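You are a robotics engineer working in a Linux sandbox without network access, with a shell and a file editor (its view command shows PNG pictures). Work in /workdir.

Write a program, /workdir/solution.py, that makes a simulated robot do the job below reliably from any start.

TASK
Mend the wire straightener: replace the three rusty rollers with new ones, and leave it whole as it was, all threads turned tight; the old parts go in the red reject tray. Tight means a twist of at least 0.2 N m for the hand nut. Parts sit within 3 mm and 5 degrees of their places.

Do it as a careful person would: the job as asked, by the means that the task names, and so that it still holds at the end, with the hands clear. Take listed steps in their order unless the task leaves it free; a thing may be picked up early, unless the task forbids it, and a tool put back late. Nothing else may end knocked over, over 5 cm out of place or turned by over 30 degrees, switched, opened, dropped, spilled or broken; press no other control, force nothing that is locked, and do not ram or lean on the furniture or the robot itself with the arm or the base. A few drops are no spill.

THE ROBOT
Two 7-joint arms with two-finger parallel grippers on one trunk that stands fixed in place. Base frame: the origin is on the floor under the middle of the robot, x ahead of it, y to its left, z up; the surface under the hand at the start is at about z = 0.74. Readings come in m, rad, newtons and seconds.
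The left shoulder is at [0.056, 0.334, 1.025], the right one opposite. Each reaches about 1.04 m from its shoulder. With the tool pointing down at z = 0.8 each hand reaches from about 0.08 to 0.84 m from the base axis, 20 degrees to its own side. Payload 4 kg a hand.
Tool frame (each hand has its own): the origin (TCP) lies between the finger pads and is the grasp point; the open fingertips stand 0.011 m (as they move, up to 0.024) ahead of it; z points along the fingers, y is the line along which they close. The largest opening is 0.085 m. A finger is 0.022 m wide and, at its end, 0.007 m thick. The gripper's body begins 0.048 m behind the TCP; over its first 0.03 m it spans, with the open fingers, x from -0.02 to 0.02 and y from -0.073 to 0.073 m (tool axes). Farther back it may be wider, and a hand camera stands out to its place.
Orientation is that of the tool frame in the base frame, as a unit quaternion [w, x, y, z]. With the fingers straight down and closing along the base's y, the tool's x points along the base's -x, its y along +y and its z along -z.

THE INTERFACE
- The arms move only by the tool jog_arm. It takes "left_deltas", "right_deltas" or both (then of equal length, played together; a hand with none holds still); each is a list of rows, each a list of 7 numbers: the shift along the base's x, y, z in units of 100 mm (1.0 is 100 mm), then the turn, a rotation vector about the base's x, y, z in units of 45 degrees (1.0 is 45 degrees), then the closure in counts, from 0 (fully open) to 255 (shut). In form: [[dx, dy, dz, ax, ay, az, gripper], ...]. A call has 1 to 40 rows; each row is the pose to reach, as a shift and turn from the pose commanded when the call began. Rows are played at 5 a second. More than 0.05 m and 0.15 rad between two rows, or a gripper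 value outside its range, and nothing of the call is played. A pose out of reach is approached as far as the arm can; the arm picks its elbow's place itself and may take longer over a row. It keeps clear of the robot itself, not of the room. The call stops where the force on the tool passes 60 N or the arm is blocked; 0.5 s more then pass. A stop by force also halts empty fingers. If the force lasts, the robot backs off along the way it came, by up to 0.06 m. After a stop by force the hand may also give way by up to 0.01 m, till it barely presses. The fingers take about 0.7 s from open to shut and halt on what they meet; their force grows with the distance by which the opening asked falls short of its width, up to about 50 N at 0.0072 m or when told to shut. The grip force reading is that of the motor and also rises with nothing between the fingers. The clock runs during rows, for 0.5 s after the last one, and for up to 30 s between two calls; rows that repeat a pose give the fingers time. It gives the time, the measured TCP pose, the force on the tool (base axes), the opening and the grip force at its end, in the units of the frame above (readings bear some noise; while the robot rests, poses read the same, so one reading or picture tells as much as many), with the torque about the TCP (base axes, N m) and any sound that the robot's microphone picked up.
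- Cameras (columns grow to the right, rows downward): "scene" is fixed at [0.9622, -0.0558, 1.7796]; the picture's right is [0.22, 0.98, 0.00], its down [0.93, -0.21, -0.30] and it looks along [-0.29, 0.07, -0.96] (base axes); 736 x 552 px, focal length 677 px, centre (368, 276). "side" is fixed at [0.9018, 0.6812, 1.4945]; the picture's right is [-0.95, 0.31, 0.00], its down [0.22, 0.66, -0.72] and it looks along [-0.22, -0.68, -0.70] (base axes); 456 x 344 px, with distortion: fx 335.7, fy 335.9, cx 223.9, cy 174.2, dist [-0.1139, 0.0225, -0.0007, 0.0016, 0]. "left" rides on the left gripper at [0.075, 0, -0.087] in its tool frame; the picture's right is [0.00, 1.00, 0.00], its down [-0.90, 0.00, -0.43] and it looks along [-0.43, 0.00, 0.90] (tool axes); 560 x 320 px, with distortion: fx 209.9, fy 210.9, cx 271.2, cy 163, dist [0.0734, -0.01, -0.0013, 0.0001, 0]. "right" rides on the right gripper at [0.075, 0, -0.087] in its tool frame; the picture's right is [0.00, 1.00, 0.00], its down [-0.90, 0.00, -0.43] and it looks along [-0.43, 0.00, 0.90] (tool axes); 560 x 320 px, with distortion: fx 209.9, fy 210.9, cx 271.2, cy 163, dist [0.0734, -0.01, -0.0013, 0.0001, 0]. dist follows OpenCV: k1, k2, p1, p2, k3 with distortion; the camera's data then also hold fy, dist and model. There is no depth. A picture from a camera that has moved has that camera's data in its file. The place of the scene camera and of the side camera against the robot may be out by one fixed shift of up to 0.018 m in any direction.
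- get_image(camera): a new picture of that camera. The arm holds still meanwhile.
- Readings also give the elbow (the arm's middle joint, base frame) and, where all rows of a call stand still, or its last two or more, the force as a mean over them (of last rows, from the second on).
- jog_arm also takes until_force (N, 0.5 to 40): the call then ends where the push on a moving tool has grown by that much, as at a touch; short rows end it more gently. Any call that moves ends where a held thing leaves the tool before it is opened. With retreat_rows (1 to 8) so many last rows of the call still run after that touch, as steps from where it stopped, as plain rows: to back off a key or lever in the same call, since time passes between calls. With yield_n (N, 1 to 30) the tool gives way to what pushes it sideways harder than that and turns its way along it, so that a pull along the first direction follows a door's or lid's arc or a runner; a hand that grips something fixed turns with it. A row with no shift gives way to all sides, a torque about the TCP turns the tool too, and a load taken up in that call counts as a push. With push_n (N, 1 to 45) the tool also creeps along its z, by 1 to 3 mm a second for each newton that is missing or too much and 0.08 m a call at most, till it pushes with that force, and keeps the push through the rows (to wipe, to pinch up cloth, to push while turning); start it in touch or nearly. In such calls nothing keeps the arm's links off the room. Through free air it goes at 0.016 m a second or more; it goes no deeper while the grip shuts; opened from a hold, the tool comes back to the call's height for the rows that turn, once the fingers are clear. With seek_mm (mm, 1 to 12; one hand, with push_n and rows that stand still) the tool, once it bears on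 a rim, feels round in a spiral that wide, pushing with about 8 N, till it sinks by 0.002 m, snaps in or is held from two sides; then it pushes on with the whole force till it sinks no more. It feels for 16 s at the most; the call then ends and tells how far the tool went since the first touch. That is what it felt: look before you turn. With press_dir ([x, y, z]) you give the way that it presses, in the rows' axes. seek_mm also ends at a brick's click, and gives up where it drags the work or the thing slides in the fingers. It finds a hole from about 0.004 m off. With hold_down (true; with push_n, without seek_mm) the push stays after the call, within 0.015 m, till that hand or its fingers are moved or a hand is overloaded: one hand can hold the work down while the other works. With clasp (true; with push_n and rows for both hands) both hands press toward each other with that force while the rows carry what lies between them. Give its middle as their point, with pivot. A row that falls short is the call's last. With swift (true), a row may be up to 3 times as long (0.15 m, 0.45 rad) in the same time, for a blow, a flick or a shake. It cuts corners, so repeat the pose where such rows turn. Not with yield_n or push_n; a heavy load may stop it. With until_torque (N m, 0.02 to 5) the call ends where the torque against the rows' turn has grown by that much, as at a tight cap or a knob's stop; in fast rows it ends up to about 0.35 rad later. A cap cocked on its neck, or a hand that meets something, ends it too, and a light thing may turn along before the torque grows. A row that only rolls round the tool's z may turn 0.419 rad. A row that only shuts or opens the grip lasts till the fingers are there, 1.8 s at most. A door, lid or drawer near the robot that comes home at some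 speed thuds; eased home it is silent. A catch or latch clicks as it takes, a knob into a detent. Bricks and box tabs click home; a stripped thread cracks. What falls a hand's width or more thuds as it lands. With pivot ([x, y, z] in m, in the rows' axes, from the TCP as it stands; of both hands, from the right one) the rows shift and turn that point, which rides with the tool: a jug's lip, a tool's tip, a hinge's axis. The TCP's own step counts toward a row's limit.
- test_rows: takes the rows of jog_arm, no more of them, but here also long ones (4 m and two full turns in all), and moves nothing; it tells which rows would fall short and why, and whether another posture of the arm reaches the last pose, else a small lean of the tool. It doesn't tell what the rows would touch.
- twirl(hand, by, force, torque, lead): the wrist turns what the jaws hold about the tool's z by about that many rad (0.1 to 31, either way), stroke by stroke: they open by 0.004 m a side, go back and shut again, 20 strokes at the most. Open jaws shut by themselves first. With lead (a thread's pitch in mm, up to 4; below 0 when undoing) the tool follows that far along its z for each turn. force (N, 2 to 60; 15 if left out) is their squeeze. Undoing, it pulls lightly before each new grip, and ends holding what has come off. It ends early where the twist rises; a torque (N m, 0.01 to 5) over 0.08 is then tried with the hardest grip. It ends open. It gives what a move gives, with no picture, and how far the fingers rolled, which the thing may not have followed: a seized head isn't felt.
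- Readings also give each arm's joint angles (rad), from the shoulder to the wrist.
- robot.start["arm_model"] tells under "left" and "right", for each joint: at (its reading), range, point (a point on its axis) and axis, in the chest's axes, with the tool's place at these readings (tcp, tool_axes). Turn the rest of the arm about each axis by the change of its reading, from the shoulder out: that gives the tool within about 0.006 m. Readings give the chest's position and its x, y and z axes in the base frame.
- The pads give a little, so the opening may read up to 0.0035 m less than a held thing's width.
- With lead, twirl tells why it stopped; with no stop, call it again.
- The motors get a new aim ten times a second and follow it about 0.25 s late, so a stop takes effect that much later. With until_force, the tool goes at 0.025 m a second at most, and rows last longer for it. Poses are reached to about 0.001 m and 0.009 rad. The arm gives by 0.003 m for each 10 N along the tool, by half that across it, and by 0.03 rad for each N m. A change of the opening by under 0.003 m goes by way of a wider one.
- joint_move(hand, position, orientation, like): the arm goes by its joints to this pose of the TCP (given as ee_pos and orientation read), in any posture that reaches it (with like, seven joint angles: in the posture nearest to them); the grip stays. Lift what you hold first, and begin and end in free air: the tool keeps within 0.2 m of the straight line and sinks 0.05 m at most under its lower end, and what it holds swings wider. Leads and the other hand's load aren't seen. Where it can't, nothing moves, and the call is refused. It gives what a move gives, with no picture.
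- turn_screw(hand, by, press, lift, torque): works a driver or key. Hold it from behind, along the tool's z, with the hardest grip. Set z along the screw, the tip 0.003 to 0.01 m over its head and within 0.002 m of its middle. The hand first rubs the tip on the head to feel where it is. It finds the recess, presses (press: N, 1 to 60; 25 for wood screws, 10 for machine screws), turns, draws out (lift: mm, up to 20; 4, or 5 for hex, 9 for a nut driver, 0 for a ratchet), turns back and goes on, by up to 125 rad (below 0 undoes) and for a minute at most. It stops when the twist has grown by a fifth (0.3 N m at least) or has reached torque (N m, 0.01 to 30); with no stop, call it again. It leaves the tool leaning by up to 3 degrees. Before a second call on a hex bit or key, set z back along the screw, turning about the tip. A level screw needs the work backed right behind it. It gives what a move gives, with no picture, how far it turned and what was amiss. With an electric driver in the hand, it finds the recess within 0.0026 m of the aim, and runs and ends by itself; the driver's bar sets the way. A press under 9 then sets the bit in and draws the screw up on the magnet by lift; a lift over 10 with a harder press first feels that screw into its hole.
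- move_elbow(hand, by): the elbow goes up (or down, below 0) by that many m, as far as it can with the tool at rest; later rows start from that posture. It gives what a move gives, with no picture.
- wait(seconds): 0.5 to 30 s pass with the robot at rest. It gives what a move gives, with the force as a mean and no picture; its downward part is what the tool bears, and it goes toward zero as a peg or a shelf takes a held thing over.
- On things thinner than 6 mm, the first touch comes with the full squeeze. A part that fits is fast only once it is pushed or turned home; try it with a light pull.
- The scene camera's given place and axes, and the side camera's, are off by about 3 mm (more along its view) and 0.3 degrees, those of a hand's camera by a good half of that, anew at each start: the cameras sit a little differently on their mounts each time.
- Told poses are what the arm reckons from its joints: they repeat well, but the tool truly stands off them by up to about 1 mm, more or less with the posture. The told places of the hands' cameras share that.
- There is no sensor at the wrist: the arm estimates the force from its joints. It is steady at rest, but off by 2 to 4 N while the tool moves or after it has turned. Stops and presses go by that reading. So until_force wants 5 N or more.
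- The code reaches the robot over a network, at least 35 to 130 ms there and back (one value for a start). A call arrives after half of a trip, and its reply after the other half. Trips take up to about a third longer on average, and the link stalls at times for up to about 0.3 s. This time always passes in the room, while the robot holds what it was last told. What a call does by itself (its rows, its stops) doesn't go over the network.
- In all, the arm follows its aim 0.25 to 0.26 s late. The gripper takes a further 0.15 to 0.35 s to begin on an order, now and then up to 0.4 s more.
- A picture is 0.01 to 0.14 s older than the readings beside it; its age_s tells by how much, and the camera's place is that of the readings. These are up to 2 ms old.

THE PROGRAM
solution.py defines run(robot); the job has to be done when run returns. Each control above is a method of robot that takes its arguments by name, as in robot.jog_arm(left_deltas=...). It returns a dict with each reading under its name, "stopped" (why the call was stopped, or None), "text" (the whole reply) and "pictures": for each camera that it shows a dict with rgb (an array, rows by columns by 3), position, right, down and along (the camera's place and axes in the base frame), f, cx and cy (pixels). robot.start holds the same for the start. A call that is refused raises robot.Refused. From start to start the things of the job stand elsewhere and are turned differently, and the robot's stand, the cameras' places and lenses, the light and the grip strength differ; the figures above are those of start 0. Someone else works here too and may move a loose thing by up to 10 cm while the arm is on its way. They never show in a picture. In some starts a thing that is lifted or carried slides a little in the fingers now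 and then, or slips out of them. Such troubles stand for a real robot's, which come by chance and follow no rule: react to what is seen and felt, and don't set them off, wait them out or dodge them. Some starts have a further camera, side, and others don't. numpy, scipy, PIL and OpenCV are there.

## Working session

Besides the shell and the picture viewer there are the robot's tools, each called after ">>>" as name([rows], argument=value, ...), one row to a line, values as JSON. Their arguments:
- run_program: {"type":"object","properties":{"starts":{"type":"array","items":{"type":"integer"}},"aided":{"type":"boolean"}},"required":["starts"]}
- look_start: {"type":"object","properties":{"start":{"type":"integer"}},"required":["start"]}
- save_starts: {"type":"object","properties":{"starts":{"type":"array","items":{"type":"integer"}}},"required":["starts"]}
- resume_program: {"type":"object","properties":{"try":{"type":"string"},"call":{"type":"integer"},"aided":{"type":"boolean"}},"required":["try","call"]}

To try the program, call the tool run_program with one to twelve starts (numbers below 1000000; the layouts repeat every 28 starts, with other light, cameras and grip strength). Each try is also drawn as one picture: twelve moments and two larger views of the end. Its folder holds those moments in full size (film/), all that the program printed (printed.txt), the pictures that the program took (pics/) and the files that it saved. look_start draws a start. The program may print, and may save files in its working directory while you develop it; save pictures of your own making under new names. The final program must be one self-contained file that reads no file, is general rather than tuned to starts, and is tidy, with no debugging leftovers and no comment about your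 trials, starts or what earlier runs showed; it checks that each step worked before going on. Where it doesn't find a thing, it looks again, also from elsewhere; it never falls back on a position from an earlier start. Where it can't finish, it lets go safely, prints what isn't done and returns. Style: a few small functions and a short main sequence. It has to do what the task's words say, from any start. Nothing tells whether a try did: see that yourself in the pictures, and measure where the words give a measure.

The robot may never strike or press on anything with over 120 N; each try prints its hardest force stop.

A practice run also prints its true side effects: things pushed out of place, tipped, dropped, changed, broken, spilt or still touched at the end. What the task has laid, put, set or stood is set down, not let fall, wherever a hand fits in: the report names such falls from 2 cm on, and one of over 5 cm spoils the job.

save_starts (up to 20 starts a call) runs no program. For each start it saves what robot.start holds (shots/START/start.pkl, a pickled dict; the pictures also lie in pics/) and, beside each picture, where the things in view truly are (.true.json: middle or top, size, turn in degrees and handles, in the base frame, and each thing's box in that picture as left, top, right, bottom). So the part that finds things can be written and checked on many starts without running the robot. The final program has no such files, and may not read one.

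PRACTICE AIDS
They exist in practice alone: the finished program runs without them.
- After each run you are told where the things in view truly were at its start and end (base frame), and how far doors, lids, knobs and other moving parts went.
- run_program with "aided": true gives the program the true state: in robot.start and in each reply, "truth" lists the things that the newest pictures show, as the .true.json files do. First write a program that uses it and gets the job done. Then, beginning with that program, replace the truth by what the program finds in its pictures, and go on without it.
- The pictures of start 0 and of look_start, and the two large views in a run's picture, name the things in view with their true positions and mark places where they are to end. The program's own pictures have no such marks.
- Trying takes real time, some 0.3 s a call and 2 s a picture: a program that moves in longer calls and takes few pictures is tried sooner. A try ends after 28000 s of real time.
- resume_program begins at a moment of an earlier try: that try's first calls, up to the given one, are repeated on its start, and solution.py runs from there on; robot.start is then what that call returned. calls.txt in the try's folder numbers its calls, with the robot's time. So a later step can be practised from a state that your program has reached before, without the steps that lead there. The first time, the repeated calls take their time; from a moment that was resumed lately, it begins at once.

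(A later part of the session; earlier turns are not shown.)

```bash
cd /workdir && cat src/c_arm.py src/d_find.py
```

```text
# ---------------------------------------------------------------- arms

WIDE_OPEN = 0.0853
WRIST = np.array([0, 0, -0.31])
DOWNWARD = frame(turn=[np.pi, 0, 0])


def fingertip(width):
    """How far the fingertips stand ahead of the TCP at this opening."""
    return np.sqrt(0.05715 ** 2 - (width / 2 - 0.0049) ** 2) - 0.0325


def tool(position, heading, lean):
    """The tool with its camera toward the heading and its fingers leaning out that way."""
    return frame(position, UP * heading) @ frame(turn=[0, -lean, 0]) @ DOWNWARD


def hand_prisms(width):
    half, tip = 500 * width, 1000 * fingertip(width)
    prisms = [block(40, 146, -78, -48), disc(90, -150, -70), disc(104, -370, -150),
              block(30, 44, -130, -72, -52), block(44, 44, -128, -80, 85), block(60, 100, -200, -140, 60)]
    for side in (-1, 1):
        prisms += [block(22, 7, tip - 38, tip, 0, side * (half + 3.5)),
                   block(15, 13, tip - 38, tip - 8.5, 0, side * (half + 6.5)),
                   block(36, 28, -60, tip - 40, 0, side * (half + 17))]
    return prisms


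class Arm(Thing):
    """A hand: its measured pose, the pose last commanded (aim) and its camera's mount."""

    def __init__(self, job, name):
        super().__init__("hand", np.eye(4))
        side = 1 if name == "left" else -1
        self.job, self.name = job, name
        self.shoulder = np.array([0.06, 0.33 * side, 1.025])
        self.home = tool([0.55, 0.5 * side, 1.1], -0.5 * side, 0.6)
        self.mount, self.opening = np.zeros(6), WIDE_OPEN
        self.note(job.robot.start)
        self.aim = self.place

    @property
    def prisms(self):
        return hand_prisms(self.read("gripper_width"))

    @property
    def load(self):
        return next((thing for thing in self.job.things if thing.bearer is self), None)

    def read(self, reading):
        return np.array(self.reply[f"{self.name}_{reading}"])

    def note(self, reply):
        self.reply = reply
        turn = Rotation.from_quat(np.roll(self.read("orientation"), -1))
        self.place = frame(self.read("ee_pos"), turn.as_rotvec())

    def picture(self):
        return self.job.picture(self.name, self.mount)

    def bearing(self, pose):
        return np.arctan2(*(pose[:3, 3] - self.shoulder)[1::-1])

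    def stretch(self, pose):
        return norm(carried(pose, WRIST) - self.shoulder)

    def spelled(self, pose):
        """A pose as position, swing from upright, and heading within the wrist's range."""
        swing = np.cross(-UP, pose[:3, 2]) / np.sinc(tilt_of(pose) / np.pi)
        ahead = (frame(turn=-swing) @ pose)[:2, 0]
        heading = self.bearing(pose) + wrapped(np.arctan2(ahead[1], ahead[0]) - self.bearing(pose))
        return np.array([*pose[:3, 3], *swing[:2], heading])

    def roll(self, pose):
        return self.spelled(pose)[5] - self.bearing(pose)

    def reaches(self, pose, most=0.725):
        outward = pose[:2, 2] @ [np.cos(self.bearing(pose)), np.sin(self.bearing(pose))]
        across = -self.bearing(pose) * np.sign(self.shoulder[1])
        return 0.33 < self.stretch(pose) < most and outward > -0.25 and across < 0.95 and pose[2, 2] < -0.3

    def line(self, start, end, step=0.04):
        a, b = self.spelled(start), self.spelled(end)
        count = int(max(norm((b - a)[:3]) / step, norm((b - a)[3:]) / 0.12)) + 1
        return [frame(v[:3], [*v[3:5], 0]) @ tool((0, 0, 0), v[5], 0)
                for v in np.linspace(a, b, count + 1)[1:]]

    def play(self, poses, **options):
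        """Go through the poses. Gives the reason if the move was stopped."""
        closure = 255 * (1 - self.opening / WIDE_OPEN)
        for first in range(0, len(poses), 40):
            some = poses[first:first + 40]
            rows = np.array([[*(pose - self.aim)[:3, 3] * 10,
                              *turn_of(pose @ inverse(self.aim)) / (np.pi / 4), closure] for pose in some])
            try:
                self.note(self.job.robot.jog_arm(**{f"{self.name}_deltas": rows.tolist()}, **options))
            except self.job.robot.Refused as refusal:
                raise Trouble(str(refusal)) from refusal
            stopped, self.aim = self.reply["stopped"], some[-1]
            give = 0.002 + 0.0008 * norm(self.read("force"))
            if stopped and "until_force" in options:
                self.aim = min(self.line(poses[0], self.aim, 0.0003), key=lambda p: norm(p - self.pose))
            elif stopped or "push_n" in options or norm((self.pose - self.aim)[:3, 3]) > give:
                self.aim = self.pose
            self.check_hold(some)
            if stopped:
                return stopped
        return None

    def check_hold(self, poses):
        """A part that has left the fingers is taken to lie a little way back along the move."""
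        if self.load and abs(self.read("gripper_width") - GRIPS[self.load.kind][0]) > 0.005:
            reached = np.argmin([norm(pose - self.pose) for pose in poses])
            self.load.put(poses[max(reached - 3, 0)] @ self.load.place, None)
            raise Slipped("a part slipped from the fingers")

    def grip(self, opening):
        self.opening = opening
        self.play([self.aim])

    def settle(self, pose):
        """Go to a pose nearby and take out the error that the arm reports there."""
        self.play(self.line(self.aim, pose, 0.02))
        if norm((pose - self.pose)[:3, 3]) > 0.001 or norm(turn_of(pose @ inverse(self.pose))) > 0.008:
            self.play(self.line(self.aim, pose @ inverse(self.pose) @ self.aim))

    def rise(self, height, step=0.015, **options):
        return self.play(self.line(self.aim, shifted(self.aim, UP * height), step), **options)

    def lower(self, depth):
        """Go down gently until something bears the hand."""
        return self.rise(-depth, 0.003, until_force=8)


# ---------------------------------------------------------------- planning

# kind: (width in the fingers, opening to come down with, fingertips' height over its foot)
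GRIPS = {"roller": (0.044, 0.053, 0.002), "rusty roller": (0.044, 0.053, 0.002),
         "long bar": (0.02, 0.031, 0.0025), "short bar": (0.02, 0.031, 0.0025),
         "guard": (0.014, 0.035, 0.008), "nut": (0.026, 0.037, 0.0025)}
GRIPS.update({kind: (2 * first[5], 2 * first[5] + 0.009, 0.6 * first[3])
              for kind, (_, (first, *_)) in KINDS.items() if kind.endswith(ON_EDGE)})
HAND_CLOUDS = {kind: cloud(hand_prisms(grip[1])) for kind, grip in GRIPS.items()}
LEANS = (0, 0.2, 0.35, 0.5, 0.65, 0.8, 0.95, 1.1)
HOVER = 0.05


class Job:
    """The robot and all that is known of the things on the table."""

    def __init__(self, robot):
        self.robot = robot
        self.arms = [Arm(self, "left"), Arm(self, "right")]
        self.scene_mount = np.zeros(6)
        self.bare = None
        self.body, self.tray, self.board, self.sheet = (
            Thing(kind, np.eye(4)) for kind in ("body", "tray", "board", "sheet"))
        self.things = self.arms + [self.body, self.tray, self.board, self.sheet]
        self.rollers = [self.fitted("roller", x, y, 24) for x, y in PINS]
        self.bars = [self.fitted("long bar", 0, 20, 42), self.fitted("short bar", 0, -20, 42)]
        self.guard = self.fitted("guard", 0, 0, 55)
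        self.nuts = [self.fitted("nut", x, 0, 60) for x in STUDS]
        self.spares = [Thing("roller", np.eye(4)) for _ in range(3)]
        self.things += self.spares

    def fitted(self, kind, *seat):
        self.things.append(Thing(kind, frame(np.array(seat) / 1000), self.body))
        return self.things[-1]

    def apart_from(self, *things):
        return [other for other in self.things if other not in things and other.bearer not in things]

    def lying(self, *but):
        """All things that are not a hand or in one, but for those given and what they bear."""
        return self.apart_from(*self.arms, *but)

    def picture(self, camera="scene", mount=None):
        data = self.robot.get_image(camera=camera)["pictures"][camera]
        return Picture(data, self.scene_mount if mount is None else mount, self.arms)


def hand_gap(job, part, pose):
    """How freely the opened hand stands at a pose, the part itself aside."""
    points = carried(pose, HAND_CLOUDS[part.kind])
    return gap(points, job.lying(part)) if points[:, 2].min() > TABLE - 0.002 else -1.0


def hold(part, lean, higher=0.0):
    """The tool's pose in the part's axes when it grips the part with that lean."""
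    width, _, height = GRIPS[part.kind]
    pad = height + higher + 0.010 * np.cos(lean) + 0.011 * np.sin(lean)
    return tool(UP * pad, 0, lean) @ frame([0, 0, 0.010 - fingertip(width)])


def workable(arm, pose):
    return arm.reaches(pose) and arm.reaches(shifted(pose, UP * HOVER)) and abs(arm.roll(pose)) < 2.81


def effort(arm, pose):
    stretch, roll = arm.stretch(shifted(pose, UP * HOVER)), abs(arm.roll(pose))
    return 2 * tilt_of(pose) + 0.2 * roll + 5 * max(roll - 2.5, 0) + 2 * stretch + 40 * max(stretch - 0.705, 0)


def stance(job, arm, part, where, grip, turns):
    """The best (cost, tool pose) that holds the part at a place, turned one of so many ways."""
    poses = [where @ frame(turn=UP * turn) @ grip for turn in np.arange(turns) * 2 * np.pi / turns]
    best = np.inf, None
    for pose in sorted((p for p in poses if workable(arm, p)), key=lambda p: effort(arm, p)):
        if effort(arm, pose) < best[0]:
            room = hand_gap(job, part, pose)
            cost = effort(arm, pose) + (300 * max(0.005 - room, 0)) ** 2
            if room > -0.002 and cost < best[0]:
                best = cost, pose
    return best


def choose_grip(job, part, goal=None, arms=None, leans=LEANS):
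    """The best (cost, arm, tool pose, grip) to take the part so that it can go to the goal."""
    best = np.inf, None, None, None
    turns = 36 if part.round else 1
    heights = (0, 0.003, 0.006, 0.009) if part.kind.endswith("roller") else (0,)
    for higher, lean, arm, flip in itertools.product(heights, leans, arms or job.arms,
                                                     (0,) if part.round else (0, np.pi)):
        grip = frame(turn=UP * flip) @ hold(part, lean, higher)
        cost, pose = stance(job, arm, part, part.pose, grip, turns)
        cost += 200 * higher
        if goal is not None and cost < best[0]:
            cost += stance(job, arm, part, goal, grip, turns)[0]
        if cost < best[0]:
            best = cost, arm, pose, grip
    return best


def free_places(job, part, arm, grip, near=None):
    """Bare places on the table to which the arm can bring the part, the nearest to a pose first."""
    near = levelled(part.pose if near is None else near)
    foot, yaw = cloud(part.prisms), turn_of(near)[2]
    places = [frame([x, y, TABLE], UP * (yaw + turn)) for x in np.arange(0.32, 0.95, 0.03)
              for y in np.arange(-0.66, 0.67, 0.03) for turn in np.arange(-2.8, 3.3, 0.4)]
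    places = [place for place in places if arm.reaches(place @ grip, 0.69)]
    places.sort(key=lambda place: norm((place - near)[:3, 3]) + 0.08 * norm(turn_of(place @ inverse(near))))
    for room in (0.05, 0.025):
        for place in places:
            points = carried(place, foot)
            cells = (points[None, :, :2] - GRID[0, 0]) / 0.005
            if sample(job.bare, cells).min() > 0.5 and gap(points, job.lying(part)) > room:
                yield place


def tray_places(job, part):
    for x, y in itertools.product((0, -0.058, 0.058, -0.03, 0.03), (0, -0.02, 0.02)):
        place = job.tray.pose @ frame([x, y, 0.004])
        if gap(carried(place, cloud(part.prisms)) + UP * 0.008, job.lying(part)) > 0.006:
            yield place


def routes(arm, goal):
    """Ways from the hand's pose to the goal, as lists of corners, the shortest first."""
    direct = arm.line(arm.aim, goal)
    ways = [[goal]]
    for height in max(arm.aim[2, 3], goal[2, 3]) + np.array([0, 0.015, 0.03, 0.05, 0.08, 0.12, 0.2]):
        above = [shifted(pose, UP * (height - pose[2, 3])) for pose in (arm.aim, goal)]
        ways += [above[:1] + [goal], above[1:] + [goal], above + [goal]]
    for size in np.linspace(0.02, 0.25, 300):
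        picks = np.sort(RNG.integers(len(direct), size=RNG.integers(1, 3)))
        ways.append([shifted(direct[k], size * RNG.uniform([-1, -1, -0.2], 1)) for k in picks] + [goal])
    return sorted(ways, key=lambda way: 0.03 * len(way) + norm(
        np.diff([pose[:3, 3] for pose in [arm.aim] + way], axis=0) * [1, 1, 2], axis=1).sum())


def travel(job, arm, goal):
    """Move through free air, clear of all things, with the other arm out of the way."""
    for other in job.arms:
        if other is not arm and goal is not arm.home and norm(other.aim - other.home) > 0.05:
            travel(job, other, other.home)
    load, others = arm.load, job.apart_from(arm)
    points = cloud(arm.prisms + hand_prisms(max(arm.opening, arm.read("gripper_width")))[6:])
    if load:
        points = np.vstack([points, carried(load.place, cloud(load.prisms))])

    def room(pose):
        return min(gap(carried(pose, points), others), carried(pose, points)[:, 2].min() - TABLE)

    needed = min(0.012, room(arm.aim) - 0.002, room(goal) - 0.002)
    for way in routes(arm, goal):
        legs = list(zip([arm.aim] + way, way))
        fine = [pose for leg in legs for pose in arm.line(*leg, 0.015)]
        if all(arm.reaches(pose, 0.73) for pose in fine) and all(room(pose) > needed for pose in fine):
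            stopped = arm.play([pose for leg in legs for pose in arm.line(*leg) + [leg[1]]])
            if stopped:
                raise Trouble(f"the {arm.name} arm was stopped on its way ({stopped})")
            return
    raise Trouble(f"no clear way for the {arm.name} arm")


def go_home(job):
    for arm in job.arms:
        if norm(arm.aim - arm.home) > 0.05:
            travel(job, arm, arm.home)


# ---------------------------------------------------------------- finding

WELL_SEEN, BODY_SEEN = 0.54, 0.68      # shares of a thing's edges that must be found
FAIR_FIT, SURE_FIT = 1.2, 1.7          # scores of a fallen part's pose, out of 2.5


def views(job, arm, point, distance, rolls):
    """Poses, one for each roll of the wrist, in which the hand points at the point from afar."""
    hand, options = cloud(hand_prisms(WIDE_OPEN)), itertools.product(LEANS + (-0.2,), (0, 0.05, 0.1, 0.2))
    stands = [frame(point, UP * arm.bearing(frame(point))) @ tool((0, 0, 0), 0, lean)
              @ frame(-UP * (distance + more))
              for lean, more in sorted(options, key=lambda option: abs(option[0]) + 5 * option[1])]
    for stand in stands:
        poses = [stand @ frame(turn=-UP * roll) for roll in rolls]
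        if arm.reaches(stand, 0.715) and all(gap(carried(p, hand), job.lying()) > 0.02 for p in poses):
            return poses[::1 if arm.roll(arm.aim) < 0 else -1]
    return []


def photograph(job, point, distance, rolls=(-1.7, 0, 1.7), arms=None):
    """Pictures of a point from several sides, by the nearer hand that gets there."""
    for arm in sorted(arms or job.arms, key=lambda arm: norm(arm.pose[:3, 3] - point) + bool(arm.load)):
        pictures = []
        for pose in views(job, arm, point, distance, rolls):
            arm.opening = 0 if arm.load else WIDE_OPEN
            travel(job, arm, pose)
            pictures.append(arm.picture())
        if pictures:
            return pictures
    return []


def spot(job, picture, thing, around=None):
    """Search one picture for a thing that lies on the table, and note its pose if it is there."""
    pose, share = search(picture, thing, job.lying(thing), around)
    if share < (0.75 if thing.round else 0.55):
        return False
    if pose[:3, 0] @ thing.pose[:3, 0] < 0 and thing is not job.sheet:
        pose = pose @ frame(turn=UP * np.pi)
    guesses = itertools.product((0, -0.018, 0.018), (0, np.pi)) if thing is job.body else [(0, 0)]
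    fits = [(0, pose)]
    for slide, turn in [] if thing is job.sheet else guesses:
        thing.put(pose @ frame([slide, 0, 0], UP * turn), None)
        fits.append((align([picture], thing, job.things, ON_TABLE), thing.pose))
    thing.put(max(fits, key=lambda fit: fit[0])[1], None)
    return True


def find(job, thing, around=None):
    """Look for a thing with the scene camera, then with the hands from several places."""
    if any(arm.load for arm in job.arms) and spot(job, job.picture(), thing, around):
        return
    go_home(job)
    if spot(job, job.picture(), thing, around):
        return
    sweep = [np.array([x, y, TABLE]) for y in (0.35, 0, -0.35) for x in (0.55, 0.85)]
    for point in ([] if around is None else [around]) + sweep:
        if any(spot(job, picture, thing) for picture in photograph(job, point, 0.25, [0])):
            return
    raise Trouble(f"cannot find the {thing.kind}")


def find_fallen(job, part):
    """Search from several sides for a part that may lie anyhow. True if it has hardly moved."""
    last = carried(part.pose, part.middle)
    part.kind = part.kind.removesuffix(ON_EDGE)
    part.put(levelled(part.pose), None)
    go_home(job)
    scene, others, fits, visited = job.picture(), job.lying(part), [(0, part.pose)], []
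    near, far = (search(scene, part, others, last, radius)[0][:3, 3] for radius in (0.2, 1.0))
    for point in (near, last, far):
        if max(fit[0] for fit in fits) < SURE_FIT and all(norm((point - p)[:2]) > 0.04 for p in visited):
            visited.append(point)
            pictures = photograph(job, np.array([*point[:2], TABLE + 0.03]), 0.12)
            fits += Fallen(pictures, part, others).fits(point) if pictures else []
    score, pose = max(fits, key=lambda fit: fit[0])
    part.put(pose, None)
    if pose[2, 2] < 0 and part.kind in TWO_FACED:
        part.flip()
    if score < FAIR_FIT:
        find(job, part)
    return norm(carried(part.pose, part.middle) - last) < 0.01


def notice_changes(job):
    """Find anew each thing that the scene camera does not show in its place."""
    picture = job.picture()
    for thing in job.lying(job.sheet):
        if thing.bearer is None and tilt_of(thing.pose) < 0.5 and misfit(picture, thing) > 0.12:
            before, worst = thing.pose, misfit(picture, thing)
            if spot(job, picture, thing, before[:3, 3]) and misfit(picture, thing) > worst / 2:
                thing.put(before, None)


def look(job, picture, thing):
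    """Measure a thing on the table in a hand's picture. False if it is not where it was."""
    before = thing.pose
    thing.put(levelled(before), None)
    seen = align([picture], thing, job.things, ON_TABLE)
    if seen > (BODY_SEEN if thing is job.body else WELL_SEEN) and misfit(picture, thing) < 0.18:
        return norm((thing.pose - before)[:2, 3]) < 0.02
    thing.put(before, None)
    if thing.kind in GRIPS:
        return find_fallen(job, thing)
    find(job, thing, before[:3, 3])
    return False


def look_round(job, arm, part):
    """Measure a part that may lie on or against something. False if it is not where it was."""
    pictures = photograph(job, carried(part.pose, part.middle), 0.09, arms=[arm]) or [arm.picture()]
    for thing in (job.body, job.board):
        before = thing.pose
        if align(pictures, thing, job.things, ON_TABLE) < WELL_SEEN:
            thing.put(before, None)
    return align(pictures, part, job.things, ASKEW) > WELL_SEEN or find_fallen(job, part)


def unfold(job):
    """Lift both hands clear of the table's things and bring the arms into their home posture."""
    for arm in job.arms:
        arm.rise(1.12 - arm.pose[2, 3], 0.04)
    for arm in job.arms:
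        turn = np.roll(Rotation.from_rotvec(turn_of(arm.home)).as_quat(), 1)
        with contextlib.suppress(job.robot.Refused):
            arm.note(job.robot.joint_move(hand=arm.name, position=arm.home[:3, 3].tolist(),
                                          orientation=turn.tolist(), like=[-0.7, 0.2, 0, 1.5, 0, 1, 0.9]))
            arm.aim = arm.home


def calibrate(job, arm):
    """Learn how the hand's camera sits, from views of the straightener with the wrist rolled."""
    for _ in range(3):
        pictures = photograph(job, job.body.pose[:3, 3], 0.15, arms=[arm])
        if pictures:
            align(pictures, job.body, job.things, (0.008, 0.008, 0, 0, 0, 0.02))
            if align(pictures, job.body, job.things, ON_TABLE, [0.002] * 3 + [0.004] * 3) > BODY_SEEN:
                return
        arm.mount[:] = 0
        find(job, job.body)
    raise Trouble("cannot make out the straightener from near")


def survey(job):
    """Find all things, and the bare parts of the table."""
    find(job, job.body)
    find(job, job.sheet)
    for arm in job.arms:
        calibrate(job, arm)
    go_home(job)
    pictures = [job.picture()] + [arm.picture() for arm in job.arms]
    align(pictures[:1], job.body, job.things, np.zeros(6), [0.01] * 3 + [0.003] * 3)
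    for thing in [job.sheet, job.tray, job.board] + job.spares:
        if not spot(job, pictures[0], thing):
            find(job, thing)
    ground = np.insert(GRID, 2, TABLE, axis=-1)
    bare = sum(sample(picture.coloured("table"), picture.pixels(ground)) for picture in pictures)
    bare = cv2.morphologyEx(np.uint8(bare > 0.5), cv2.MORPH_CLOSE, np.ones((5, 5)))
    job.bare = cv2.erode(bare, np.ones((9, 9)))


def rusty_rollers(job):
    """Tell the three rusty rollers from the others by their colour, once they lie bare."""
    ring = outline(disc(36, 18, 18), 0.003)[0]
    for distance in (0.16, 0.2, 0.13):
        pictures = photograph(job, job.body.pose[:3, 3], distance)
        if pictures and look(job, pictures[-1], job.body):
            rings = np.array([carried(roller.pose, ring) for roller in job.rollers])
            redness = np.max([np.median(sample(picture.tint[..., 0] * picture.clear, picture.pixels(rings)), 1)
                              for picture in pictures], axis=0)
            order = np.argsort(-redness)
            if redness[order[2]] - redness[order[3]] > 0.12:
                for k in order[:3]:
                    job.rollers[k].kind = "rusty roller"
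                return [job.rollers[k] for k in order[:3]]
    raise Trouble("cannot tell which three rollers are rusty")
```

```bash
cd /workdir && cat src/e_work.py; cat dev/harness.py
```

```text
# ---------------------------------------------------------------- handling

# How far above its seat a part first meets the pins or studs.
ENTRY = {"roller": 0.030, "rusty roller": 0.030, "long bar": 0.012, "short bar": 0.012,
         "guard": 0.016, "nut": 0.004}


def lies_clear(job, part):
    return tilt_of(part.pose) < 0.3 and gap(carried(part.pose, cloud(part.prisms)), job.lying(part)) > 0.006


def reach_for(job, part, goal, arms, leans):
    """Hover over the part and measure it, following it if it has moved. Gives arm, pose and grip."""
    for _ in range(5):
        _, arm, pose, grip = choose_grip(job, part, goal, arms, leans)
        if arm is None:
            return None, None, None
        if part.bearer or lies_clear(job, part):
            arm.opening = WIDE_OPEN
            travel(job, arm, shifted(pose, UP * HOVER))
            stays = look(job, arm.picture(), part.bearer or part)
        else:
            stays = look_round(job, arm, part)
        if stays:
            _, arm, pose, grip = choose_grip(job, part, goal, [arm], leans)
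            if arm:
                return arm, pose, grip
    raise Trouble(f"cannot get a clear view of the {part.kind}")


def seize(job, arm, part, pose, grip):
    """Come down round the part, shut the fingers and lift it clear."""
    lift = 0.02 if lies_clear(job, part) else ENTRY.get(part.kind, 0.02) + 0.015
    arm.opening = GRIPS[part.kind][1]
    travel(job, arm, shifted(pose, 0.035 * (UP - pose[2, 1] * pose[:3, 1])))
    arm.play(arm.line(arm.aim, pose, 0.005), until_force=15)
    arm.grip(0)
    part.put(pose @ inverse(grip), arm)
    part.place[1, 3] = 0
    arm.rise(lift, 0.01)


def take(job, part, goal=None, arms=None, leans=LEANS):
    """Pick the part up so that it can go to the goal, by way of the table if need be."""
    for _ in range(3):
        arm, pose, grip = reach_for(job, part, goal, arms, leans)
        direct = arm is not None and tilt_of(part.pose) < 0.1
        if arm is None:
            arm, pose, grip = reach_for(job, part, None, None, LEANS)
        if arm is None:
            break
        seize(job, arm, part, pose, grip)
        if direct:
            return arm
        set_down(job, arm, part, near=goal)
    raise Trouble(f"no hand can take the {part.kind}")


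def let_go(job, arm, part, pose, bearer):
    """Open, draw back and look. True if the part is seen where it was meant to stay."""
    part.put(pose, bearer)
    arm.grip(GRIPS[part.kind][1])
    arm.rise(HOVER)
    arm.grip(WIDE_OPEN)
    picture, meant = arm.picture(), part.place
    if bearer is not job.body:
        return align([picture], part, job.things, ON_TABLE) > WELL_SEEN
    look(job, picture, job.body)
    seen = align([picture], part, job.things, ON_SEAT)
    part.place, error = meant, inverse(meant) @ part.place
    return seen > WELL_SEEN and norm(error[:3, 3]) < 0.003 and tilt_of(error) < 0.05


def carry_over(job, arm, part, places, height):
    """Carry the part to hover over the first of the places where the hand has room."""
    for place in places:
        pose = stance(job, arm, part, place, inverse(part.place), 36 if part.round else 1)[1]
        if pose is not None:
            travel(job, arm, shifted(pose, UP * height))
            return pose @ part.place
    raise Trouble(f"no room to put the {part.kind}")


def set_down(job, arm, part, tray=None, near=None):
    """Set the held part down in the tray, or on a bare place of the table."""
    for attempt in range(5):
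        notice_changes(job)
        places = tray_places(job, part) if tray else free_places(job, part, arm, inverse(part.place), near)
        place = carry_over(job, arm, part, itertools.islice(places, attempt // 2, None), 0.04 if tray else 0.02)
        picture = arm.picture()
        align([picture], part, job.things, IN_HAND)
        if tray and not look(job, picture, tray):
            continue
        arm.play(arm.line(arm.aim, shifted(place, UP * 0.02) @ inverse(part.place), 0.02))
        if arm.lower(0.032) and part.pose[2, 3] < place[2, 3] + 0.005:
            if not let_go(job, arm, part, place, tray):
                raise Slipped(f"the {part.kind} is not where it was put")
            return
        arm.rise(0.03)
    raise Trouble(f"cannot set the {part.kind} down")


def quarter_turns(part):
    """Recast an upturned part as an upright thing to grip. Gives the poses in which to let it go."""
    if part.pose[2, 2] < -0.6:
        part.flip()
        return [frame(UP * (part.prisms[0][5] + 0.002), [0, np.pi / 2, 0]) @ frame(-part.middle)]
    sides, upward = (1, -1) if part.kind in TWO_FACED else (1,), part.pose[2, :2] * [part.round, 1]
    centre = part.pose @ frame(part.middle, UP * np.arctan2(-upward[0], upward[1]))
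    part.kind += ON_EDGE
    part.put(centre @ frame(turn=[-np.pi / 2, 0, 0]) @ frame(-part.middle), None)
    return [frame(turn=[-0.75 * side, 0, 0]) @ frame([0, -part.prisms[0][5] * side, 0]) for side in sides]


def turn_over(job, part):
    """On a bare place, stand an upside-down part on edge, or lean one on edge till it lies flat."""
    rests = quarter_turns(part)
    _, arm, pose, grip = choose_grip(job, part, leans=[0.8] if part.round else LEANS)
    if arm is None:
        raise Slipped(f"no hand can turn the {part.kind} over")
    seize(job, arm, part, pose, grip)
    places = free_places(job, part, arm, grip)
    carry_over(job, arm, part, (place @ rest for place in places for rest in rests), 0.02)
    arm.lower(0.032)
    part.put(part.pose, None)
    arm.grip(GRIPS[part.kind][1])
    arm.play(arm.line(arm.aim, arm.aim @ frame(-UP * 0.03), 0.003))
    arm.rise(HOVER)
    find_fallen(job, part)


def slide_on(job, arm, part, seat):
    """Lower the held part, which hovers over a seat of the body, onto it. True if it went home."""
    picture = arm.picture()
    align([picture], part, job.things, IN_HAND)
    if not look(job, picture, job.body):
        return False
    goal = job.body.pose @ seat
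    arm.settle(shifted(goal, UP * (ENTRY[part.kind] + 0.004)) @ inverse(part.place))
    for feel_round in (False, False, True):
        if feel_round:
            arm.play([arm.aim] * 2, push_n=8, seek_mm=3, press_dir=[0, 0, -1])
        else:
            arm.lower(max(part.pose[2, 3] - goal[2, 3], 0) + 0.003)
        if part.pose[2, 3] < goal[2, 3] + 0.002:
            return True
    arm.rise(goal[2, 3] + HOVER - part.pose[2, 3])
    return False


def lay_aside(job, part):
    for leans in (LEANS, LEANS[2:], LEANS[4:]):
        options = [choose_grip(job, part, None, [arm], leans) for arm in job.arms]
        for _, arm, _, grip in sorted(options, key=lambda option: option[0]):
            if arm and next(free_places(job, part, arm, grip), None) is not None:
                return set_down(job, take(job, part, None, [arm], leans), part)
    raise Trouble(f"no hand can lay the {part.kind} aside")


def reject(job, part):
    goal = min(itertools.islice(tray_places(job, part), 0, 9, 3), default=None,
               key=lambda place: choose_grip(job, part, place)[0])
    set_down(job, take(job, part, goal), part, job.tray)


def refit(job, part):
    arm = take(job, part, job.body.pose @ part.seat)
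    for _ in range(3):
        place = carry_over(job, arm, part, [job.body.pose @ part.seat], ENTRY[part.kind] + 0.02)
        if slide_on(job, arm, part, inverse(job.body.pose) @ place):
            if not let_go(job, arm, part, job.body.pose @ part.seat, job.body):
                raise Slipped(f"the {part.kind} is not on its seat")
            return
    raise Trouble(f"the {part.kind} does not go onto its seat")


# ---------------------------------------------------------------- nuts

RISE_PER_RAD = 0.00125 / (2 * np.pi)
THREAD = 38.0            # rad from the seat to where the thread ends
LIGHT_GRIP = 0.023       # spins a free nut and slips on a seated one
TIGHT = 0.5              # N m


class Turner:
    """Turns a nut about its stud in strokes, with the hand leaning where its reach calls for it."""

    def __init__(self, job, nut):
        self.job, self.nut, self.height = job, nut, 0.0
        plans = []
        for self.lean, self.arm in itertools.product(LEANS[:6], job.arms):
            for free, rolls in itertools.groupby(np.linspace(-2.8, 2.8, 57), self.has_room):
                rolls = list(rolls)
                if free and len(rolls) > 8:
                    worth = rolls[-1] - rolls[0] - self.lean - self.arm.stretch(self.pose(rolls[0]))
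                    plans.append((worth, self.lean, self.arm, rolls[0], rolls[-1]))
        if not plans:
            raise Trouble("no hand can turn the nut")
        _, self.lean, self.arm, self.low, self.high = max(plans, key=lambda plan: plan[0])
        self.roll = (self.low + self.high) / 2

    def place(self, roll):
        stud = self.job.body.pose @ self.nut.seat
        return frame(stud[:3, 3] + UP * self.height, UP * (self.arm.bearing(stud) + roll))

    def pose(self, roll):
        return self.place(roll) @ hold(self.nut, self.lean)

    def has_room(self, roll):
        pose = self.pose(roll)
        return (workable(self.arm, pose) and self.arm.reaches(pose, 0.715)
                and hand_gap(self.job, self.nut, pose) > 0.0015)

    def turn(self, roll, opening):
        """Set the fingers and swing to that roll, following the thread if they hold the nut."""
        if opening != self.arm.opening:
            self.arm.grip(opening)
        poses = [] if np.allclose(self.arm.aim, self.pose(self.roll)) else [self.pose(self.roll)]
        count = int(abs(roll - self.roll) / (0.14 if self.lean else 0.4)) + 1
        for step in np.linspace(self.roll, roll, count + 1)[1:]:
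            if opening <= LIGHT_GRIP:
                self.height = np.clip(self.height + (step - self.roll) * RISE_PER_RAD, 0, 0.009)
            self.roll = step
            poses.append(self.pose(step))
        stopped = self.arm.play(poses)
        if stopped or self.arm.read("gripper_width") < max(min(opening, LIGHT_GRIP), 0.02) + 0.0007:
            raise Trouble(f"the nut could not be turned ({stopped or 'it is not in the fingers'})")

    def comes_off(self):
        """Pull lightly. A nut that is still on its thread holds the hand down."""
        idle = self.arm.read("force")[2]
        for _ in range(4):
            self.arm.rise(0.0025)
            if self.arm.read("force")[2] < idle - 7:
                self.arm.play([self.pose(self.roll)])
                return False
        return True

    def twists(self, steps, opening):
        for _ in range(steps):
            self.turn(self.roll - 0.06, opening)
            yield self.arm.read("ft_torque")[2]

    def tighten(self):
        """Turn on in small steps with a firm grip. True once the twist has risen to TIGHT."""
        self.turn(min(self.high, self.low + 1.3), GRIPS["nut"][1])
        idle, felt = np.mean(list(self.twists(5, GRIPS["nut"][1]))[1:]), []
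        for twist in self.twists(int((self.roll - self.low) / 0.06), 0):
            felt.append(twist - idle)
            if len(felt) > 5 and np.mean(felt[-3:]) > TIGHT:
                return True
        return False


def unscrew(job, nut):
    if nut.bearer is None:
        return lay_aside(job, nut)
    turner = Turner(job, nut)
    arm, opening = turner.arm, GRIPS["nut"][1]
    arm.opening = WIDE_OPEN
    travel(job, arm, shifted(turner.pose(turner.roll), UP * HOVER))
    if not look(job, arm.picture(), job.body):
        raise Trouble("the straightener has moved")
    arm.opening = opening
    arm.play(arm.line(arm.aim, turner.pose(turner.roll), 0.005), until_force=15)
    for _ in range(int(1.5 * THREAD / (turner.high - turner.low)) + 1):
        turner.turn(turner.low, opening)
        turner.turn(turner.high, 0)
        if turner.height > 0.85 * THREAD * RISE_PER_RAD and turner.comes_off():
            nut.put(arm.pose @ inverse(hold(nut, turner.lean)), arm)
            arm.rise(0.01)
            return set_down(job, arm, nut)
    raise Trouble("the nut does not come off")


def screw_on(job, nut):
    if nut.bearer:
        unscrew(job, nut)
    turner = Turner(job, nut)
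    arm, opening = turner.arm, GRIPS["nut"][1]
    take(job, nut, turner.place(turner.roll), [arm], [turner.lean])
    turner.height = THREAD * RISE_PER_RAD
    for _ in range(3):
        travel(job, arm, shifted(turner.pose(turner.roll), UP * 0.025))
        if slide_on(job, arm, nut, inverse(job.body.pose) @ turner.place(turner.roll)):
            break
    else:
        raise Trouble("the nut does not go onto its stud")
    nut.put(job.body.pose @ nut.seat, job.body)
    arm.grip(opening)
    arm.settle(turner.pose(turner.roll))
    for _ in range(int(1.5 * THREAD / (turner.high - turner.low)) + 2):
        turner.turn(turner.low, LIGHT_GRIP)
        if turner.height == 0 and turner.tighten():
            if let_go(job, arm, nut, nut.pose, job.body):
                return
            break
        turner.turn(turner.high, opening)
    raise Trouble("the nut does not go tight on its seat")


# ---------------------------------------------------------------- the job

def empty_hands(job):
    """Set down whatever is held, and draw the open hands back."""
    for arm in job.arms:
        if arm.load:
            set_down(job, arm, arm.load)
        elif arm.opening < WIDE_OPEN:
            arm.grip(min(max(arm.opening, arm.read("gripper_width") + 0.008), WIDE_OPEN))
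            arm.rise(np.clip(TABLE + 0.14 - arm.pose[2, 3], 0, 0.03))


def persist(step, job, part):
    """Do a step, and do it anew if it did not work out or the part left the fingers."""
    failure = None
    for _ in range(6):
        try:
            empty_hands(job)
            if isinstance(failure, Slipped) or part.kind.endswith(ON_EDGE):
                find_fallen(job, part)
            for _ in range(3):
                if part.pose[2, 2] < 0.6 and part is not job.guard:
                    turn_over(job, part)
            notice_changes(job)
            return step(job, part)
        except Trouble as trouble:
            failure = trouble
    raise failure


def take_apart(job):
    for nut in job.nuts:
        persist(unscrew, job, nut)
    for part in [job.guard] + job.bars:
        persist(lay_aside, job, part)


def swap_rollers(job):
    """The rusty rollers come out easiest first; their seats are filled in the opposite order."""
    rusty, spares, seats = rusty_rollers(job), list(job.spares), []
    while rusty:
        rusty.sort(key=lambda old: -choose_grip(job, old)[0])
        seats.append(rusty[-1].seat)
        persist(reject, job, rusty.pop())
    for seat in reversed(seats):
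        spares.sort(key=lambda new: -choose_grip(job, new, job.body.pose @ seat)[0])
        spares[-1].seat = seat
        persist(refit, job, spares.pop())


def put_together(job):
    for part in job.bars + [job.guard]:
        persist(refit, job, part)
    for nut in job.nuts:
        persist(screw_on, job, nut)


def give_up(job):
    """Let go of anything held, low over whatever bears it, and take the hands away."""
    with contextlib.suppress(Trouble, job.robot.Refused):
        empty_hands(job)
    with contextlib.suppress(Trouble, job.robot.Refused):
        for arm in job.arms:
            if arm.load:
                arm.lower(arm.load.pose[2, 3] - TABLE + 0.01)
                let_go(job, arm, arm.load, arm.load.pose, None)
        go_home(job)


def run(robot):
    job = Job(robot)
    steps = [unfold, survey, take_apart, swap_rollers, put_together, go_home]
    for done, step in enumerate(steps):
        try:
            step(job)
        except (Trouble, robot.Refused) as trouble:
            give_up(job)
            print(f"Stopped: {trouble}. Not done:", ", ".join(s.__name__ for s in steps[done:]))
            return
    print("The rollers are replaced and the straightener is whole and tight.")

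# ================= development harness (not part of the final program)
import pickle as _pk,time as _tm,sys as _sys,traceback as _tb,base64 as _b64,zlib as _zl
np.set_printoptions(precision=1,suppress=True,linewidth=200)
_LOG=open('log.txt','w');_T0=_tm.time();_REC={'calls':[],'al':[],'states':{}};_H={'truth':None,'n':0,'clock':0,'job':None}
def _log(*a):print(*a,file=_LOG,flush=True)
def _pack(r):
    r=dict(r);r['pictures']={k:dict(v,rgb=cv2.imencode('.png',np.uint8(v['rgb']))[1].tobytes()) for k,v in (r.get('pictures') or {}).items()};return r
def _who(skip=2):
    f=_sys._getframe(skip);o=[]
    while f and len(o)<3:
        n=f.f_code.co_name
        if n not in('run','persist','play','call','picture','<genexpr>','<listcomp>','wrap') and n[0]!='_':o.append(n)
        f=f.f_back
    return '<'.join(o)
class _Proxy:
    def __init__(s,r):
        s.r=r;s.start=r.start;s.Refused=r.Refused;_REC['start']=_pack(r.start);_H['truth']=r.start.get('truth')
    def __getattr__(s,name):
        def call(**k):
            _H['n']+=1
            try:r=getattr(s.r,name)(**k)
            except s.r.Refused as e:_log(_H['n'],name,'REFUSED',e);_REC['calls'].append((name,k,None));raise
            for v in (r.get('pictures') or {}).values():v['n']=len(_REC['calls'])
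            _REC['calls'].append((name,k,_pack(r)));_H['clock']=r.get('clock',_H['clock'])
            if r.get('truth'):_H['truth']=r['truth']
            h=k.get('hand') or k.get('camera') or ('left' if 'left_deltas' in k else 'right')
            o={a:b for a,b in k.items() if a not in('left_deltas','right_deltas','hand','camera','position','orientation','like')}
            t='%d t%.0f r%.0f %s %s'%(_H['n'],_H['clock'],_tm.time()-_T0,h[0].upper(),_who())
            if name=='get_image':_log(t,'PIC')
            else:_log(t,'n%d'%len(k.get(h+'_deltas',[])),o or '',np.array(r[h+'_ee_pos'])*1000,'w%.1f'%(r[h+'_gripper_width']*1000),'F',np.array(r[h+'_force']),'Tz %.2f'%r[h+'_ft_torque'][2],('STOP '+r['stopped'][:110]) if r['stopped'] else '',*['SOUND '+l for l in r['text'].split('\n') if 'sound' in l.lower() or 'heard' in l.lower()])
            return r
        return call
def _state(job):
    T=job.things
    return dict(things=[(t.kind,t.place.copy(),T.index(t.bearer) if t.bearer else None,t.seat.copy()) for t in T],mounts=[a.mount.copy() for a in job.arms]+[job.scene_mount.copy()],
      arms=[(a.aim.copy(),a.opening,float(a.read('gripper_width'))) for a in job.arms],n=_H['n'])
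def _restore(job,st):
    for t,(k,p,b,s) in zip(job.things,st['things']):t.kind,t.place,t.bearer,t.seat=k,p.copy(),None if b is None else job.things[b],s.copy()
    for m,v in zip([a.mount for a in job.arms]+[job.scene_mount],st['mounts']):m[:]=v
    for a,(aim,op,w) in zip(job.arms,st['arms']):a.aim,a.opening=aim.copy(),op;a.reply=dict(a.reply,**{a.name+'_gripper_width':w})
_NAMES={'body':('straightener body',.0355),'roller':('grooved roller',.009),'rusty roller':('rusty roller',.009),'long bar':('long keeper bar',.006),'short bar':('short keeper bar',.006),'guard':('roller guard',.0145),'nut':('hand nut',.008)}
def _err(thing,truth):
    if not truth or thing.kind not in _NAMES:return None
    nm,h=_NAMES[thing.kind];c=carried(thing.pose,UP*h);C=[t for t in truth if t['name']==nm]
    if not C:return None
    t=min(C,key=lambda t:norm(c-t['centre']));yaw=np.degrees(np.arctan2(thing.pose[1,0],thing.pose[0,0]))
    return np.array([*(c-t['centre'])*1000,0 if thing.round else (yaw-t['yaw']+90)%180-90,np.degrees(tilt_of(thing.pose)),t['tilt']])
_align=align
def align(pictures,thing,things,spread,*a,**k):
    job=_H['job'];st=_state(job);P=thing.pose;t=_tm.process_time();q=_align(pictures,thing,things,spread,*a,**k)
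    truth=_REC['calls'][pictures[-1].data['n']][2].get('truth');e=_err(thing,truth);d=inverse(P)@thing.pose
    _REC['al'].append(dict(st=st,pics=[p.data['n'] for p in pictures],thing=job.things.index(thing),spread=spread,a=a,q=q,pose=thing.pose,who=_who()))
    _log('    align#%d'%(len(_REC['al'])-1),_who(),thing.kind,'q%.2f'%q,'moved',d[:3,3]*1000,np.degrees(turn_of(d)),'err',e,'cpu %.1f'%(_tm.process_time()-t),*([pictures[0].mount*1000] if a else []))
    if _FALLBACK and e is not None and pictures[0].mount is not job.scene_mount and 'calibrate' not in _who() and norm(e[:3])<30:
        if (norm(e[:2])>3 or abs(e[2])>4 or abs(e[3])>2.5) and e[5]<3:
            _log('    FALLBACK');p=levelled(thing.pose)@frame(turn=-UP*np.radians(e[3]));h=_NAMES[thing.kind][1]
            p[:3,3]=carried(thing.pose,UP*h)-e[:3]/1000-UP*h;thing.put(p,thing.bearer);return .9
    return q
_spot=spot
def spot(job,picture,thing,*a,**k):
    r=_spot(job,picture,thing,*a,**k);_log('    spot',thing.kind,r,thing.pose[:3,3]*1000,'err',_err(thing,_H['truth']));return r
def _save():_pk.dump(_REC,open('rec.pkl','wb'))
_persist=persist
def persist(step,job,part):
    _H['k']=_H.get('k',0)+1
    if _STOP_AFTER and _H['k']>_STOP_AFTER:raise SystemExit
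    _REC['states'][_H['n']]=dict(_state(job),bare=job.bare);_save()
    _log('== STEP',step.__name__,part.kind,job.things.index(part),'call',_H['n']);return _persist(step,job,part)
_eh=empty_hands
def empty_hands(j):
    f=_sys._getframe(1).f_locals.get('failure')
    if f:_log('== RETRY STEP',repr(f));_save()
    _eh(j)
_Job=Job
class Job(_Job):
    def __init__(s,r):_H['job']=s;_Job.__init__(s,r)
_run=run
def run(robot):
    try:
        if _RESUME:
            job=Job(_Proxy(robot));st=_pk.loads(_zl.decompress(_b64.b64decode(_RESUME[0])));_restore(job,st);job.bare=st['bare'];_H['n']=st['n']
            exec(_RESUME[1],globals(),{'job':job,'T':job.things})
        else:_run(_Proxy(robot))
    except SystemExit:pass
    except Exception:_log(_tb.format_exc());print(_tb.format_exc()[-300:])
    _REC['states']['end']=dict(_state(_H['job']),bare=_H['job'].bare);_save();_log('END real %.0f'%(_tm.time()-_T0))
```

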